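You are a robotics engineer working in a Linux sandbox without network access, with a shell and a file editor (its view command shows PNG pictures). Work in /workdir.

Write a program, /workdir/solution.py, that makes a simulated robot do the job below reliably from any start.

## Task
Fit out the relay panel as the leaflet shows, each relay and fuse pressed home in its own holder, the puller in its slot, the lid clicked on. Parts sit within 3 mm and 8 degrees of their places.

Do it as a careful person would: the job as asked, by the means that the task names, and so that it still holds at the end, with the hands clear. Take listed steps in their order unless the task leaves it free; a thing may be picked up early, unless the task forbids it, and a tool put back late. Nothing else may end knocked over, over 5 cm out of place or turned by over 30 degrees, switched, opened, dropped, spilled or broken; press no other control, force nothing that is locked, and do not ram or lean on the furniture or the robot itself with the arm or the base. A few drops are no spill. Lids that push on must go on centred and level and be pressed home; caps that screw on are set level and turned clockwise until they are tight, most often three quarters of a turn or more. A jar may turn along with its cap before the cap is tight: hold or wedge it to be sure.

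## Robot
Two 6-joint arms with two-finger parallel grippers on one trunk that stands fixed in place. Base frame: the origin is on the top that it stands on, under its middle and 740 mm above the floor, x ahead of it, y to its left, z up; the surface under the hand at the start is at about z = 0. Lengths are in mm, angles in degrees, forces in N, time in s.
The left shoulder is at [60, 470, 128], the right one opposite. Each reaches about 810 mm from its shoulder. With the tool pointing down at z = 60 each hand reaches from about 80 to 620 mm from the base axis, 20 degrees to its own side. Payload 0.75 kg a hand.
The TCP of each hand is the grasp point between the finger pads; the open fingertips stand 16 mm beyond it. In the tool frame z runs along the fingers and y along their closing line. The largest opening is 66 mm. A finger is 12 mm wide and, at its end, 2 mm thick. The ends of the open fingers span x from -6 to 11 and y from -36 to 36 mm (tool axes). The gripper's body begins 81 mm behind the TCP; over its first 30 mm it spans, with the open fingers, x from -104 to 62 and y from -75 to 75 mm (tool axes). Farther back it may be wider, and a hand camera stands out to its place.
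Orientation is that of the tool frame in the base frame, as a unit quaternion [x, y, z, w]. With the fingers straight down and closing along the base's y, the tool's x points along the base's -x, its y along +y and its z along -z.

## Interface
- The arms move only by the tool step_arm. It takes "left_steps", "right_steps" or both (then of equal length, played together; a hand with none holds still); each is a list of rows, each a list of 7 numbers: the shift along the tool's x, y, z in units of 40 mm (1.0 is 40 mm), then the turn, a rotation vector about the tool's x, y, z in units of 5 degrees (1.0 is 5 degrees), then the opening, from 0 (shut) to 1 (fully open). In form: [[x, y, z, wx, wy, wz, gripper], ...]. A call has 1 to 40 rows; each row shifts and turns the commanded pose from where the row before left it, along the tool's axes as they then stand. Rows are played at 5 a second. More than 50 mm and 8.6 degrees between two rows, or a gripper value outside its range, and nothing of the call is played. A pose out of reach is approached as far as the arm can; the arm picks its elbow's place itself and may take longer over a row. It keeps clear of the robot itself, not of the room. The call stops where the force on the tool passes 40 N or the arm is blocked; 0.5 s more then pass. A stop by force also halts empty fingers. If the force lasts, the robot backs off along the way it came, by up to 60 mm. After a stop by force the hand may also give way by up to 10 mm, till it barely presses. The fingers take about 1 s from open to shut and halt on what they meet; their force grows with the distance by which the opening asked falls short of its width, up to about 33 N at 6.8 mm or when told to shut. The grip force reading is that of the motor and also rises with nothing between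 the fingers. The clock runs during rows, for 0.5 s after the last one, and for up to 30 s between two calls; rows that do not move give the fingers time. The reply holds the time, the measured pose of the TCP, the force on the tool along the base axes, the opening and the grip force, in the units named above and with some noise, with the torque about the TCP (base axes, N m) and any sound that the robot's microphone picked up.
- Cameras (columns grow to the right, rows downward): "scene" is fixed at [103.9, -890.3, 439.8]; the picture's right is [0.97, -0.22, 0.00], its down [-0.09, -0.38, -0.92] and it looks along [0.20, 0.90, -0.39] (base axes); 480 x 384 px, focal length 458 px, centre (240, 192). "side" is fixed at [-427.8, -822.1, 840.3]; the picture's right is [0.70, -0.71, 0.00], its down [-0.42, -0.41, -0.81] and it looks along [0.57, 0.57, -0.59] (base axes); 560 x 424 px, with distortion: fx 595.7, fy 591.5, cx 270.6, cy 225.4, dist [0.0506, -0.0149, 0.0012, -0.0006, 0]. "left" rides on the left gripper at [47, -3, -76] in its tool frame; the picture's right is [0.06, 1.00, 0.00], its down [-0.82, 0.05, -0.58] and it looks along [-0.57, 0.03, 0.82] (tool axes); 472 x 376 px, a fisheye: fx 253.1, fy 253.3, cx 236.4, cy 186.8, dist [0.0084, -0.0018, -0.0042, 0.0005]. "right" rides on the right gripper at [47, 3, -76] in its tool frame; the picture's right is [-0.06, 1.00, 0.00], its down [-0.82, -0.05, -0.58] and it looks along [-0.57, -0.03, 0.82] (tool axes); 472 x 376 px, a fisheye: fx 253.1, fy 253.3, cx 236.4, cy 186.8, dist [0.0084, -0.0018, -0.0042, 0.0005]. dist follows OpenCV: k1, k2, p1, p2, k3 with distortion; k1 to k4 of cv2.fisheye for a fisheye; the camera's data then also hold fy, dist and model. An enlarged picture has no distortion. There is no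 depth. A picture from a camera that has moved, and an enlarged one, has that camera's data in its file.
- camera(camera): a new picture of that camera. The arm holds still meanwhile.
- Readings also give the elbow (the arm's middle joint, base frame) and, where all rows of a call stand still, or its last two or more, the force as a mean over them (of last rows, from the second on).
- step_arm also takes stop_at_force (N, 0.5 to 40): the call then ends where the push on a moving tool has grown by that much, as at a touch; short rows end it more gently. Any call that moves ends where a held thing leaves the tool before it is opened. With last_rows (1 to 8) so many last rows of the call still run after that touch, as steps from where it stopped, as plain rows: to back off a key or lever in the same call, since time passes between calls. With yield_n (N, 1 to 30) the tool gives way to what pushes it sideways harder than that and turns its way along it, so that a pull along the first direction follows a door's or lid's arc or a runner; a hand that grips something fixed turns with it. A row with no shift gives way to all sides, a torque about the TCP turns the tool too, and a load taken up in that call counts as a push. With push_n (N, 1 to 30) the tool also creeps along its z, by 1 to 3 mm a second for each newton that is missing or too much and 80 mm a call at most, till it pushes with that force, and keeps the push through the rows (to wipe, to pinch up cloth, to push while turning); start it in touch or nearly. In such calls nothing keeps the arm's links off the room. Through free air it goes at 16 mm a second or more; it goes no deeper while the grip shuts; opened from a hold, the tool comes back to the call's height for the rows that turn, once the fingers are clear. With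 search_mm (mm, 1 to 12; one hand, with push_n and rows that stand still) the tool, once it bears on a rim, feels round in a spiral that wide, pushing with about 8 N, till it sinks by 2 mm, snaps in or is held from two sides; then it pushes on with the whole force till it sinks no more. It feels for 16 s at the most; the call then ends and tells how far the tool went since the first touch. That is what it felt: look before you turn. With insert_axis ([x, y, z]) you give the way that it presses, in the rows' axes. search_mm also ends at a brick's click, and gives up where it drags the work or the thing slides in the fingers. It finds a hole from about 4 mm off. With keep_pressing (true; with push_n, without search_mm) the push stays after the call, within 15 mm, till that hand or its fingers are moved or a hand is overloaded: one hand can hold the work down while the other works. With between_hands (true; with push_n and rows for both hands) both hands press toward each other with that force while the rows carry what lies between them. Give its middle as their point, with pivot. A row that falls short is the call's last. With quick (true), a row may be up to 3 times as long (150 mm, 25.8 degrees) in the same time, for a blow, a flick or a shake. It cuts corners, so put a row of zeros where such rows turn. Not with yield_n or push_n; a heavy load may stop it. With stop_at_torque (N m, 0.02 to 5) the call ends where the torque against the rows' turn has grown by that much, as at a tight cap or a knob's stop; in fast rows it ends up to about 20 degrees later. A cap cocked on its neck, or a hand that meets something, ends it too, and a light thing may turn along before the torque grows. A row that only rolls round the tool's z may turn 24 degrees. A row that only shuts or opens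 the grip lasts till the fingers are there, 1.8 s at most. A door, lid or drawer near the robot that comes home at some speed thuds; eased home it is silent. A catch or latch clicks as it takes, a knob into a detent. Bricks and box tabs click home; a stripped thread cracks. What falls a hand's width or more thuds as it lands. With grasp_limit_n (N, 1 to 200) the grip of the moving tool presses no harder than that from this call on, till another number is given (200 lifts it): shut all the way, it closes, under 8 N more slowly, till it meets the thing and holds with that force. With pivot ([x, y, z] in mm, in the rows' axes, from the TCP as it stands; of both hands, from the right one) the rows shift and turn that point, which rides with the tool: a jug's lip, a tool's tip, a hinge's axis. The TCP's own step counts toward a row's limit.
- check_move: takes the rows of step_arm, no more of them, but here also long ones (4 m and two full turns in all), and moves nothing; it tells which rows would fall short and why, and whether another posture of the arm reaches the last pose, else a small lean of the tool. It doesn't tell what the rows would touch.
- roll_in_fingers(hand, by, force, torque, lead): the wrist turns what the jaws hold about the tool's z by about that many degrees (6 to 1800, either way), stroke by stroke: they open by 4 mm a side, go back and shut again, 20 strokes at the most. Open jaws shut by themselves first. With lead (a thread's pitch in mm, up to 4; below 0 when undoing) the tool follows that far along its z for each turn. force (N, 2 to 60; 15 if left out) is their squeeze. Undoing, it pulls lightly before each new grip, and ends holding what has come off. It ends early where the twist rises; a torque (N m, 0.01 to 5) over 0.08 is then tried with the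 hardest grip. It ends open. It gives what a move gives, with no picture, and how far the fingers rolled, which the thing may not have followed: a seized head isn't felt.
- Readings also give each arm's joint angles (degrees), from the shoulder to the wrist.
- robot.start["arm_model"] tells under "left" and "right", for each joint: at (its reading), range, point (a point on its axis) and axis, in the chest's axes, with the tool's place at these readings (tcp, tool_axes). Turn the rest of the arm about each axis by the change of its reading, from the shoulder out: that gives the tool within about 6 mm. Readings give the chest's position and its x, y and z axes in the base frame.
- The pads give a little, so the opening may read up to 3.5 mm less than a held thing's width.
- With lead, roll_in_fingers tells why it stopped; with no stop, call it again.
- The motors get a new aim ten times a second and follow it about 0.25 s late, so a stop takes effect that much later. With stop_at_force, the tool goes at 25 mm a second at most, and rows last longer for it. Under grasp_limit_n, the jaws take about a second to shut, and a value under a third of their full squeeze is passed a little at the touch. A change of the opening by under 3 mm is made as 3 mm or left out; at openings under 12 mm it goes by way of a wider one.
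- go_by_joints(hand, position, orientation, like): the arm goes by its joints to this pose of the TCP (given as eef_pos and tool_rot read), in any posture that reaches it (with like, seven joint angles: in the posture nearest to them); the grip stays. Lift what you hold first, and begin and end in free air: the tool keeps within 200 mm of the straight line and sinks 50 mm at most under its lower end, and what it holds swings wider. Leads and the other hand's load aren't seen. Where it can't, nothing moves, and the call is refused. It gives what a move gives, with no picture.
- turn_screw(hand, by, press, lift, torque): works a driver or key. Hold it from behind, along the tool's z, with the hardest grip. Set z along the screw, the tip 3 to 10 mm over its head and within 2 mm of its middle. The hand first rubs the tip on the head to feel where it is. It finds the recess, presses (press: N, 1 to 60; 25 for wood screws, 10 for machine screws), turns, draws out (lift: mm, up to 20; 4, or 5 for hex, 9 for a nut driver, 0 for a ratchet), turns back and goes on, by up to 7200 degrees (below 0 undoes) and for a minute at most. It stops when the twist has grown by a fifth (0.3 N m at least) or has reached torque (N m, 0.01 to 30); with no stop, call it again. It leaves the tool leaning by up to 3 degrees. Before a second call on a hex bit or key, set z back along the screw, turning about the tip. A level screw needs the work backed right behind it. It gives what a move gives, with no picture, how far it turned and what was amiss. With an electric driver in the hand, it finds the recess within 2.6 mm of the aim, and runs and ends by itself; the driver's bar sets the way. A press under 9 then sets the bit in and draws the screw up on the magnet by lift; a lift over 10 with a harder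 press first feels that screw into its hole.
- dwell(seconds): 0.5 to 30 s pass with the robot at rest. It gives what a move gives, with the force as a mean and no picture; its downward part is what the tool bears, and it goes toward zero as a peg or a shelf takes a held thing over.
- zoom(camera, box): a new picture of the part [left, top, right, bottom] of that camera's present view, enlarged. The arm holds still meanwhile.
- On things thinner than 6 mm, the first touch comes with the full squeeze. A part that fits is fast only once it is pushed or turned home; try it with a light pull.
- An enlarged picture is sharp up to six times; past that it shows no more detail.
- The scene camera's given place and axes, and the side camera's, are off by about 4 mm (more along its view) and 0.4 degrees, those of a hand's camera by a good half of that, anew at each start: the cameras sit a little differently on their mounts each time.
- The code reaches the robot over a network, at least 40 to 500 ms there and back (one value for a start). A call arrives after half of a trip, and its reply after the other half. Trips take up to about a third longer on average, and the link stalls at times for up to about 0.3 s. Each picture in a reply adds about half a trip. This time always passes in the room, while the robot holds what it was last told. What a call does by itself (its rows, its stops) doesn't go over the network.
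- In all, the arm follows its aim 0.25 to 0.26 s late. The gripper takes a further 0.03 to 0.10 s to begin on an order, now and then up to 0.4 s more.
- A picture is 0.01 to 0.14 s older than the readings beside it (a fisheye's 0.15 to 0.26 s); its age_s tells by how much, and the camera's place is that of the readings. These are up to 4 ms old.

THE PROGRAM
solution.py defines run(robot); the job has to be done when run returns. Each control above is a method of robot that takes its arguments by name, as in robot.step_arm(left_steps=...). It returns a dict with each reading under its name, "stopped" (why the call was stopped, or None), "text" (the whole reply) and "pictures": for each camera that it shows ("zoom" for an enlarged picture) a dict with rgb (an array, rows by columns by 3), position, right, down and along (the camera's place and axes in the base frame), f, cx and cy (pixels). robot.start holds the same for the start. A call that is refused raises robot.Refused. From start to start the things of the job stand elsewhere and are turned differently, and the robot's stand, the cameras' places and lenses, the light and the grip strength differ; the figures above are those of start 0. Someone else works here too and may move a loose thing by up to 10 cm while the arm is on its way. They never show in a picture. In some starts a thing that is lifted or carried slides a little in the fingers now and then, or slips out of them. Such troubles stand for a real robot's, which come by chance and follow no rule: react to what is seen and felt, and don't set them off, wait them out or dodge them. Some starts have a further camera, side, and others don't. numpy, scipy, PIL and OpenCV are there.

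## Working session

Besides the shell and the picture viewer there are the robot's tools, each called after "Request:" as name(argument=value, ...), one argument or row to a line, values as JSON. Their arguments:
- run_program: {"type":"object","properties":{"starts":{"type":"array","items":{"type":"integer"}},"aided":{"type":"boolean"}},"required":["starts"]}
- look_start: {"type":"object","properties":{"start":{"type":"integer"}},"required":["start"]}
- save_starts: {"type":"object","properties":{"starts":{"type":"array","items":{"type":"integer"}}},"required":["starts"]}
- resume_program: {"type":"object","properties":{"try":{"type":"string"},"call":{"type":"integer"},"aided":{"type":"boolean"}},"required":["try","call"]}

Start 0 reads:
clock: 0.0
left_eef_pos: [337.6, 102.7, 220.5]
left_tool_rot: [0.003, 1.0, 0.01, -0.007]
left_contact_force: [-0.6, 0.7, 0.5]
left_wrist_torque: [-0.05, -0.01, 0.01]
left_grip_width: 66.1
left_gripper_force: 0.0
left_joint angles: [52.9, 21.9, 0.0, 61.2, 0.0, 98.2, 52.6]
left_elbow: [160.8, 336.9, 383.9]
right_eef_pos: [317.7, -152.0, 221.2]
right_tool_rot: [-0.003, 1.0, -0.009, -0.007]
right_contact_force: [-0.4, -0.1, 0.7]
right_wrist_torque: [0.02, 0.01, 0.0]
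right_grip_width: 66.1
right_gripper_force: 0.0
right_joint angles: [51.0, 10.7, 0.0, 77.6, 0.0, 93.0, 50.5]
right_elbow: [132.0, -381.0, 412.1]
chest position: [-0.0, 0.1, 128.0]
chest axes: [[1.0, -0.0002, 0.0], [0.0002, 1.0, 0.0], [0.0, 0.0, 1.0]]
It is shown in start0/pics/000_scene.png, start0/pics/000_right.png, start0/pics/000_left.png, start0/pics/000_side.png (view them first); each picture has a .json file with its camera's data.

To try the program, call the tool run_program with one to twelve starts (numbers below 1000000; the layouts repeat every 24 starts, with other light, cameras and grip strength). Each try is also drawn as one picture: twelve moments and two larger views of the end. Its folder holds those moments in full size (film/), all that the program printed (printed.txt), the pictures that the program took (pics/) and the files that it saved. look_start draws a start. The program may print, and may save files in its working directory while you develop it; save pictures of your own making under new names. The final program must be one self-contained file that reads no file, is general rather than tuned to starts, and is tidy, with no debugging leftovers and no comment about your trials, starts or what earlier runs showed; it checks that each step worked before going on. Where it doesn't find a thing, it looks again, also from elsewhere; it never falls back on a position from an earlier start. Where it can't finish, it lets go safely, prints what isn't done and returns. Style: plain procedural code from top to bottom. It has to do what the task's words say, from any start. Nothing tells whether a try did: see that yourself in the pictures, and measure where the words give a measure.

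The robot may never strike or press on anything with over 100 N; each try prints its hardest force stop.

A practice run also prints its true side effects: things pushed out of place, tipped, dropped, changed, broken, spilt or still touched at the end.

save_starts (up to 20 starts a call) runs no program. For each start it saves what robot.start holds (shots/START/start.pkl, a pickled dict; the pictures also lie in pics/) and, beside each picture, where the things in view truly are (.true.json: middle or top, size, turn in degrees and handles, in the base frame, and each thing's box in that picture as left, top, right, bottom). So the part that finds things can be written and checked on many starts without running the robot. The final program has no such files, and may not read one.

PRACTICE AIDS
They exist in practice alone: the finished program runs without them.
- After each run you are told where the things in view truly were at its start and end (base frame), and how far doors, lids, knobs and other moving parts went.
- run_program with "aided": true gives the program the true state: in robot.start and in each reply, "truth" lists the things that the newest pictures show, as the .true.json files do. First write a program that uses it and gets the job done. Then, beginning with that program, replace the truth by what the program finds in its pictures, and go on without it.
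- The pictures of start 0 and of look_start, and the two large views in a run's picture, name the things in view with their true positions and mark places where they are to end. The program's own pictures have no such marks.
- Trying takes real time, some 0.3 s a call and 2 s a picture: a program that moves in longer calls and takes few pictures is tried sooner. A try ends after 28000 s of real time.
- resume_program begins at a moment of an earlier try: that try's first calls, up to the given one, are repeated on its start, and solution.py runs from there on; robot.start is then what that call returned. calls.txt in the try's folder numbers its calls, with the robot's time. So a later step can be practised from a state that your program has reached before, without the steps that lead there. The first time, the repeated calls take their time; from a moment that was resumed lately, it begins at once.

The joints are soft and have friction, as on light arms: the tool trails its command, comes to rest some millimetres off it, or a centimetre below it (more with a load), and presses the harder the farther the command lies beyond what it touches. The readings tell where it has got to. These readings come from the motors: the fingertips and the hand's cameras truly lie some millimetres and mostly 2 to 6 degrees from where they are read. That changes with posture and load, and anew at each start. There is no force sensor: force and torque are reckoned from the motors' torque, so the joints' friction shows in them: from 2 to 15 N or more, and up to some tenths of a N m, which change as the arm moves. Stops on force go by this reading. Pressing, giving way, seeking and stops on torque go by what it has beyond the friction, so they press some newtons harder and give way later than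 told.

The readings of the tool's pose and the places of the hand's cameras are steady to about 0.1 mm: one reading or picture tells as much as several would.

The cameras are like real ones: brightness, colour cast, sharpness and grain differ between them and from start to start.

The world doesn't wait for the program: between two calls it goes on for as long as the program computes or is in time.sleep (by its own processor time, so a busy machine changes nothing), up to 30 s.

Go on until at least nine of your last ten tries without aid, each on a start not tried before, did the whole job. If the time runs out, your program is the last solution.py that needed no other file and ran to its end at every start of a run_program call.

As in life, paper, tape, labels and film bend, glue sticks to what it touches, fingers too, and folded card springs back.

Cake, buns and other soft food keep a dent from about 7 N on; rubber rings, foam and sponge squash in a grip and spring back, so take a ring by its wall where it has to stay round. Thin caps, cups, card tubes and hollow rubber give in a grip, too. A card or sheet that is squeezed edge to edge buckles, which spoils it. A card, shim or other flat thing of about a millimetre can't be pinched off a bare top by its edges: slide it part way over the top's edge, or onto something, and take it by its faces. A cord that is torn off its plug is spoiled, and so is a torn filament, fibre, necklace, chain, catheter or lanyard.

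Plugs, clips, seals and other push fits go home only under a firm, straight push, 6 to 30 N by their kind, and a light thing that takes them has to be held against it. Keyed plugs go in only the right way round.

```bash
cd /workdir; ls -laR . | head -50; for f in start0/pics/*.json; do echo $f; cat $f; echo; done; nproc; free -g; python3 -c "import cv2, scipy, numpy; print(cv2.__version__, scipy.__version__, numpy.__version__)"; pip list 2>/dev/null
```

```text
.:
total 16
drwxr-xr-x  4 agent agent 4096 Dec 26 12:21 .
drwxr-xr-x 22 root  root  4096 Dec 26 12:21 ..
drwxr-xr-x  2 agent agent 4096 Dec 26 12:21 pics
drwxr-xr-x  3 agent agent 4096 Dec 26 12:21 start0

./pics:
total 8
drwxr-xr-x 2 agent agent 4096 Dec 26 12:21 .
drwxr-xr-x 4 agent agent 4096 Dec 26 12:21 ..

./start0:
total 12
drwxr-xr-x 3 agent agent 4096 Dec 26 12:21 .
drwxr-xr-x 4 agent agent 4096 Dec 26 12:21 ..
drwxr-xr-x 2 agent agent 4096 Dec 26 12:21 pics

./start0/pics:
total 1176
drwxr-xr-x 2 agent agent   4096 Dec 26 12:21 .
drwxr-xr-x 3 agent agent   4096 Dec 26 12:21 ..
-rw-r--r-- 1 agent agent    271 Jan  1  1970 000_left.json
-rw-r--r-- 1 agent agent 244185 Jan  1  1970 000_left.png
-rw-r--r-- 1 agent agent    274 Jan  1  1970 000_right.json
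-rw-r--r-- 1 agent agent 290142 Jan  1  1970 000_right.png
-rw-r--r-- 1 agent agent    195 Jan  1  1970 000_scene.json
-rw-r--r-- 1 agent agent 305245 Jan  1  1970 000_scene.png
-rw-r--r-- 1 agent agent    273 Jan  1  1970 000_side.json
-rw-r--r-- 1 agent agent 332937 Jan  1  1970 000_side.png
start0/pics/000_left.json
{"position": [292.5, 98.8, 297.0], "right": [-0.0549, 0.9983, 0.0189], "down": [0.8241, 0.0346, 0.5654], "along": [0.5638, 0.0466, -0.8246], "f": 253.1, "cx": 236.4, "cy": 186.8, "fy": 253.3, "dist": [0.0084, -0.0018, -0.0042, 0.0005], "model": "fisheye", "age_s": 0.189}
start0/pics/000_right.json
{"position": [271.6, -147.1, 298.2], "right": [0.0528, 0.9985, -0.0177], "down": [0.8241, -0.0335, 0.5655], "along": [0.564, -0.0444, -0.8246], "f": 253.1, "cx": 236.4, "cy": 186.8, "fy": 253.3, "dist": [0.0084, -0.0018, -0.0042, 0.0005], "model": "fisheye", "age_s": 0.217}
start0/pics/000_scene.json
{"position": [103.9, -890.3, 439.8], "right": [0.975, -0.2222, 0.0], "down": [-0.0874, -0.3834, -0.9195], "along": [0.2043, 0.8965, -0.3932], "f": 458.3, "cx": 240.0, "cy": 192.0, "age_s": 0.042}
start0/pics/000_side.json
{"position": [-427.8, -822.1, 840.3], "right": [0.7046, -0.7097, 0.0], "down": [-0.418, -0.415, -0.8081], "along": [0.5735, 0.5693, -0.589], "f": 595.7, "cx": 270.6, "cy": 225.4, "fy": 591.5, "dist": [0.0506, -0.0149, 0.0012, -0.0006, 0], "model": "radial", "age_s": 0.052}
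2
               total        used        free      shared  buff/cache   available
Mem:               3           0           3           0           0           3
Swap:              0           0           0
4.12.0 1.16.1 2.3.5
```

View /workdir/start0/pics/000_scene.png

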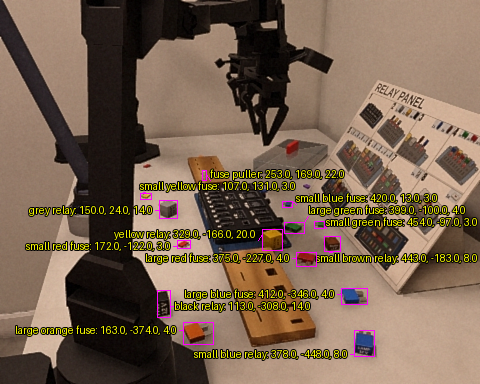

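View /workdir/start0/pics/000_right.png

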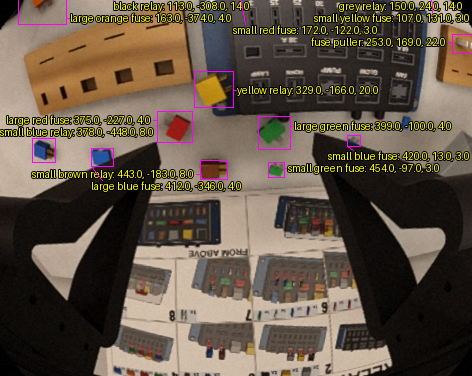

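View /workdir/start0/pics/000_left.png

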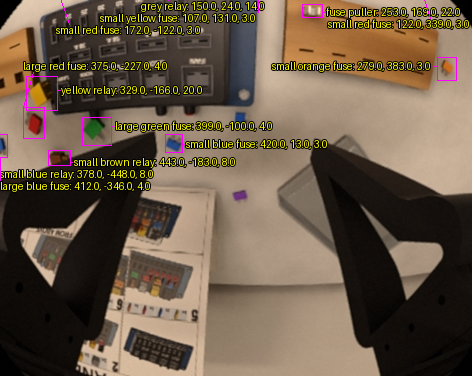

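View /workdir/start0/pics/000_side.png

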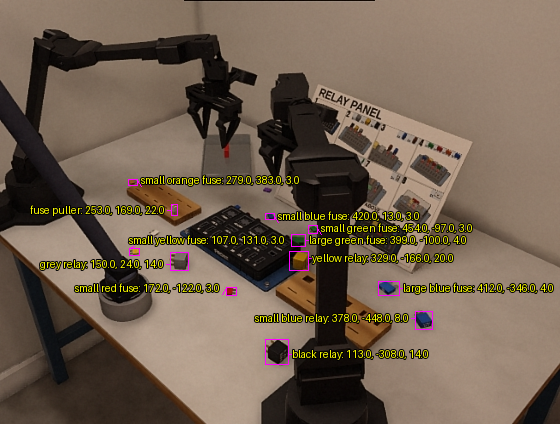

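Request:
save_starts(
  starts=[0,1,2,3,4,5,6,7,8,9,10,11,12,13,14,15,16,17,18,19],
)

```text
shots/0: start.pkl, pics/000_scene.true.json, pics/000_right.true.json, pics/000_left.true.json, pics/000_side.true.json
shots/1: start.pkl, pics/000_scene.true.json, pics/000_right.true.json, pics/000_left.true.json, pics/000_side.true.json
shots/2: start.pkl, pics/000_scene.true.json, pics/000_right.true.json, pics/000_left.true.json, pics/000_side.true.json
shots/3: start.pkl, pics/000_scene.true.json, pics/000_right.true.json, pics/000_left.true.json, pics/000_side.true.json
shots/4: start.pkl, pics/000_scene.true.json, pics/000_right.true.json, pics/000_left.true.json, pics/000_side.true.json
shots/5: start.pkl, pics/000_scene.true.json, pics/000_right.true.json, pics/000_left.true.json, pics/000_side.true.json
shots/6: start.pkl, pics/000_scene.true.json, pics/000_right.true.json, pics/000_left.true.json, pics/000_side.true.json
shots/7: start.pkl, pics/000_scene.true.json, pics/000_right.true.json, pics/000_left.true.json, pics/000_side.true.json
shots/8: start.pkl, pics/000_scene.true.json, pics/000_right.true.json, pics/000_left.true.json, pics/000_side.true.json
shots/9: start.pkl, pics/000_scene.true.json, pics/000_right.true.json, pics/000_left.true.json, pics/000_side.true.json
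shots/10: start.pkl, pics/000_scene.true.json, pics/000_right.true.json, pics/000_left.true.json, pics/000_side.true.json
shots/11: start.pkl, pics/000_scene.true.json, pics/000_right.true.json, pics/000_left.true.json, pics/000_side.true.json
shots/12: start.pkl, pics/000_scene.true.json, pics/000_right.true.json, pics/000_left.true.json, pics/000_side.true.json
shots/13: start.pkl, pics/000_scene.true.json, pics/000_right.true.json, pics/000_left.true.json, pics/000_side.true.json
shots/14: start.pkl, pics/000_scene.true.json, pics/000_right.true.json, pics/000_left.true.json, pics/000_side.true.json
shots/15: start.pkl, pics/000_scene.true.json, pics/000_right.true.json, pics/000_left.true.json, pics/000_side.true.json
shots/16: start.pkl, pics/000_scene.true.json, pics/000_right.true.json, pics/000_left.true.json, pics/000_side.true.json
shots/17: start.pkl, pics/000_scene.true.json, pics/000_right.true.json, pics/000_left.true.json, pics/000_side.true.json
shots/18: start.pkl, pics/000_scene.true.json, pics/000_right.true.json, pics/000_left.true.json, pics/000_side.true.json
shots/19: start.pkl, pics/000_scene.true.json, pics/000_right.true.json, pics/000_left.true.json, pics/000_side.true.json
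```

Request:
look_start(
  start=1,
)

```text
clock: 0.0
left_eef_pos: [360.8, 294.4, 266.4]
left_tool_rot: [0.002, 1.0, 0.005, -0.008]
left_contact_force: [0.3, 0.0, -0.4]
left_wrist_torque: [0.05, 0.02, 0.01]
left_grip_width: 66.0
left_gripper_force: 0.0
left_joint angles: [30.2, -1.0, 0.0, 83.9, 0.1, 98.2, 29.9]
left_elbow: [107.0, 442.8, 429.1]
right_eef_pos: [340.5, -85.8, 219.7]
right_tool_rot: [-0.004, 1.0, -0.009, -0.007]
right_contact_force: [0.0, -0.4, -0.3]
right_wrist_torque: [0.01, 0.02, 0.02]
right_grip_width: 66.0
right_gripper_force: 0.1
right_joint angles: [53.9, 25.8, 0.0, 55.1, 0.1, 100.4, 53.3]
right_elbow: [169.0, -321.0, 371.8]
chest position: [-0.1, -0.1, 128.0]
chest axes: [[1.0, -0.0002, 0.0], [0.0002, 1.0, 0.0], [0.0, 0.0, 1.0]]
pictures: runs/002_start1/pics/000_scene.png, runs/002_start1/pics/000_right.png, runs/002_start1/pics/000_left.png, runs/002_start1/pics/000_side.png
```

```bash
cd /workdir; ls shots/0 shots/0/pics; cat shots/0/pics/000_scene.true.json; echo; python3 -c "
import pickle
s=pickle.load(open('shots/0/start.pkl','rb'))
for k,v in s.items():
    if k=='pictures':
        for c,p in v.items(): print(c,{a:(b if a!='rgb' else b.shape) for a,b in p.items()})
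    else: print(k,repr(v))
"
```

```text
shots/0:
pics
start.pkl

shots/0/pics:
000_left.json
000_left.png
000_left.true.json
000_right.json
000_right.png
000_right.true.json
000_scene.json
000_scene.png
000_scene.true.json
000_side.json
000_side.png
000_side.true.json
{"time_s": 0.0, "things": [{"name": "fuse puller", "centre": [253.0, 169.0, 22.0], "size": [12.0, 8.0, 36.0], "yaw": -90.0, "tilt": 0, "foot_top_z": [4.0, 40.0], "box": [202, 170, 206, 180]}, {"name": "black relay", "centre": [113.0, -308.0, 14.0], "size": [28.0, 28.0, 35.0], "yaw": 94.0, "tilt": 90, "foot_top_z": [0.0, 28.0], "box": [157, 290, 170, 317]}, {"name": "yellow relay", "centre": [329.0, -166.0, 20.0], "size": [28.0, 28.0, 35.0], "yaw": -77.0, "tilt": 90, "foot_top_z": [6.0, 34.0], "box": [262, 229, 282, 250]}, {"name": "grey relay", "centre": [150.0, 24.0, 14.0], "size": [28.0, 28.0, 35.0], "yaw": 129.0, "tilt": 90, "foot_top_z": [0.0, 28.0], "box": [159, 200, 177, 218]}, {"name": "small brown relay", "centre": [443.0, -183.0, 8.0], "size": [23.0, 16.0, 35.0], "yaw": -4.0, "tilt": 90, "foot_top_z": [0.0, 16.0], "box": [324, 236, 340, 251]}, {"name": "small blue relay", "centre": [378.0, -448.0, 8.0], "size": [23.0, 16.0, 35.0], "yaw": -29.0, "tilt": 90, "foot_top_z": [0.0, 16.0], "box": [354, 330, 374, 356]}, {"name": "large blue fuse", "centre": [412.0, -346.0, 4.0], "size": [29.0, 9.0, 34.0], "yaw": -99.0, "tilt": 90, "foot_top_z": [0.0, 9.0], "box": [341, 288, 367, 304]}, {"name": "large orange fuse", "centre": [163.0, -374.0, 4.0], "size": [29.0, 9.0, 34.0], "yaw": -78.0, "tilt": 90, "foot_top_z": [0.0, 9.0], "box": [183, 322, 213, 344]}, {"name": "large red fuse", "centre": [375.0, -227.0, 4.0], "size": [29.0, 9.0, 34.0], "yaw": 143.0, "tilt": 90, "foot_top_z": [0.0, 9.0], "box": [296, 252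, 316, 266]}, {"name": "large green fuse", "centre": [399.0, -100.0, 4.0], "size": [29.0, 9.0, 34.0], "yaw": -52.0, "tilt": 90, "foot_top_z": [0.0, 9.0], "box": [284, 222, 304, 233]}, {"name": "small orange fuse", "centre": [279.0, 383.0, 3.0], "size": [19.0, 5.0, 19.0], "yaw": -108.0, "tilt": 90, "foot_top_z": [0.0, 5.0]}, {"name": "small red fuse", "centre": [122.0, 339.0, 3.0], "size": [19.0, 5.0, 19.0], "yaw": -132.0, "tilt": 90, "foot_top_z": [0.0, 5.0]}, {"name": "small blue fuse", "centre": [420.0, 13.0, 3.0], "size": [19.0, 5.0, 19.0], "yaw": 62.0, "tilt": 90, "foot_top_z": [0.0, 5.0], "box": [282, 201, 292, 207]}, {"name": "small yellow fuse", "centre": [107.0, 131.0, 3.0], "size": [19.0, 5.0, 19.0], "yaw": 59.0, "tilt": 90, "foot_top_z": [0.0, 5.0], "box": [140, 193, 151, 199]}, {"name": "small red fuse", "centre": [172.0, -122.0, 3.0], "size": [19.0, 5.0, 19.0], "yaw": -139.0, "tilt": 90, "foot_top_z": [0.0, 5.0], "box": [177, 240, 190, 248]}, {"name": "small green fuse", "centre": [454.0, -97.0, 3.0], "size": [19.0, 5.0, 19.0], "yaw": 70.0, "tilt": 90, "foot_top_z": [0.0, 5.0], "box": [314, 221, 324, 228]}]}
stopped None
text 'clock: 0.0\nleft_eef_pos: [337.6, 102.7, 220.5]\nleft_tool_rot: [0.003, 1.0, 0.01, -0.007]\nleft_contact_force: [-0.6, 0.7, 0.5]\nleft_wrist_torque: [-0.05, -0.01, 0.01]\nleft_grip_width: 66.1\nleft_gripper_force: 0.0\nleft_joint angles: [52.9, 21.9, 0.0, 61.2, 0.0, 98.2, 52.6]\nleft_elbow: [160.8, 336.9, 383.9]\nright_eef_pos: [317.7, -152.0, 221.2]\nright_tool_rot: [-0.003, 1.0, -0.009, -0.007]\nright_contact_force: [-0.4, -0.1, 0.7]\nright_wrist_torque: [0.02, 0.01, 0.0]\nright_grip_width: 66.1\nright_gripper_force: 0.0\nright_joint angles: [51.0, 10.7, 0.0, 77.6, 0.0, 93.0, 50.5]\nright_elbow: [132.0, -381.0, 412.1]\nchest position: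 [-0.0, 0.1, 128.0]\nchest axes: [[1.0, -0.0002, 0.0], [0.0002, 1.0, 0.0], [0.0, 0.0, 1.0]]'
clock 0.0
left_eef_pos [337.6, 102.7, 220.5]
left_tool_rot [0.003, 1.0, 0.01, -0.007]
left_contact_force [-0.6, 0.7, 0.5]
left_wrist_torque [-0.05, -0.01, 0.01]
left_grip_width 66.1
left_gripper_force 0.0
left_joint angles [52.9, 21.9, 0.0, 61.2, 0.0, 98.2, 52.6]
left_elbow [160.8, 336.9, 383.9]
right_eef_pos [317.7, -152.0, 221.2]
right_tool_rot [-0.003, 1.0, -0.009, -0.007]
right_contact_force [-0.4, -0.1, 0.7]
right_wrist_torque [0.02, 0.01, 0.0]
right_grip_width 66.1
right_gripper_force 0.0
right_joint angles [51.0, 10.7, 0.0, 77.6, 0.0, 93.0, 50.5]
right_elbow [132.0, -381.0, 412.1]
chest position [-0.0, 0.1, 128.0]
chest axes [[1.0, -0.0002, 0.0], [0.0002, 1.0, 0.0], [0.0, 0.0, 1.0]]
scene {'position': array([ 103.9, -890.3,  439.8]), 'right': array([ 0.975 , -0.2222,  0.    ]), 'down': array([-0.0874, -0.3834, -0.9195]), 'along': array([ 0.2043,  0.8965, -0.3932]), 'f': 458.3, 'cx': 240.0, 'cy': 192.0, 'age_s': 0.042, 'rgb': (384, 480, 3)}
right {'position': array([ 271.6, -147.1,  298.2]), 'right': array([ 0.0528,  0.9985, -0.0177]), 'down': array([ 0.8241, -0.0335,  0.5655]), 'along': array([ 0.564 , -0.0444, -0.8246]), 'f': 253.1, 'cx': 236.4, 'cy': 186.8, 'fy': 253.3, 'dist': array([ 0.0084, -0.0018, -0.0042,  0.0005]), 'model': 'fisheye', 'age_s': 0.217, 'rgb': (376, 472, 3)}
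left {'position': array([292.5,  98.8, 297. ]), 'right': array([-0.0549,  0.9983,  0.0189]), 'down': array([0.8241, 0.0346, 0.5654]), 'along': array([ 0.5638,  0.0466, -0.8246]), 'f': 253.1, 'cx': 236.4, 'cy': 186.8, 'fy': 253.3, 'dist': array([ 0.0084, -0.0018, -0.0042,  0.0005]), 'model': 'fisheye', 'age_s': 0.189, 'rgb': (376, 472, 3)}
side {'position': array([-427.8, -822.1,  840.3]), 'right': array([ 0.7046, -0.7097,  0.    ]), 'down': array([-0.418 , -0.415 , -0.8081]), 'along': array([ 0.5735,  0.5693, -0.589 ]), 'f': 595.7, 'cx': 270.6, 'cy': 225.4, 'fy': 591.5, 'dist': array([ 0.0506, -0.0149,  0.0012, -0.0006,  0.    ]), 'model': 'radial', 'age_s': 0.052, 'rgb': (424, 560, 3)}
arm_model {'left': {'at': [52.9, 21.92, 0.0, 61.22, 0.03, 98.22, 52.6], 'range': [[-175.0, 175.0], [-104.0, 70.0], [0.0, 0.0], [2.0, 178.0], [-175.0, 175.0], [-105.0, 126.0], [-175.0, 175.0]], 'point': [[60.0, 470.0, -48.0], [60.0, 470.0, 0.0], [60.0, 470.0, 0.0], [160.9, 336.6, 256.1], [280.6, 178.2, 280.0], [340.5, 99.1, 292.0], [339.0, 101.0, 187.3]], 'axis': [[0.0, 0.0, -1.0], [0.7976, 0.6032, 0.0], [0.0, 0.0, 0.0], [0.7976, 0.6032, 0.0], [-0.5989, 0.7919, -0.1195], [0.7976, 0.6031, -0.0005], [0.0146, -0.0186, 0.9997]], 'slides': [False, False, False, False, False, False, False], 'tcp': [337.7, 102.8, 92.3], 'tool_axes': [[-0.9999, 0.0044, 0.0139], [0.0047, 0.9998, 0.0185], [-0.0138, 0.0185, -0.9997]]}, 'right': {'at': [50.97, 10.68, 0.0, 77.56, 0.03, 93.04, 50.51], 'range': [[-175.0, 175.0], [-104.0, 70.0], [0.0, 0.0], [2.0, 178.0], [-175.0, 175.0], [-105.0, 126.0], [-175.0, 175.0]], 'point': [[60.0, -470.0, -48.0], [60.0, -470.0, 0.0], [60.0, -470.0, 0.0], [131.8, -381.4, 283.8], [257.7, -226.1, 290.0], [320.7, -148.4, 293.0], [319.1, -150.2, 188.3]], 'axis': [[0.0, 0.0, 1.0], [-0.7769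, 0.6297, 0.0], [0.0, 0.0, 0.0], [-0.7769, 0.6297, 0.0], [0.6294, 0.7765, 0.0308], [-0.7769, 0.6297, 0.0005], [-0.0144, -0.0169, -0.9998]], 'slides': [False, False, False, False, False, False, False], 'tcp': [317.9, -151.8, 93.3], 'tool_axes': [[-0.9999, -0.0072, 0.0137], [-0.0074, 0.9998, -0.0168], [-0.0136, -0.0169, -0.9998]]}}
```

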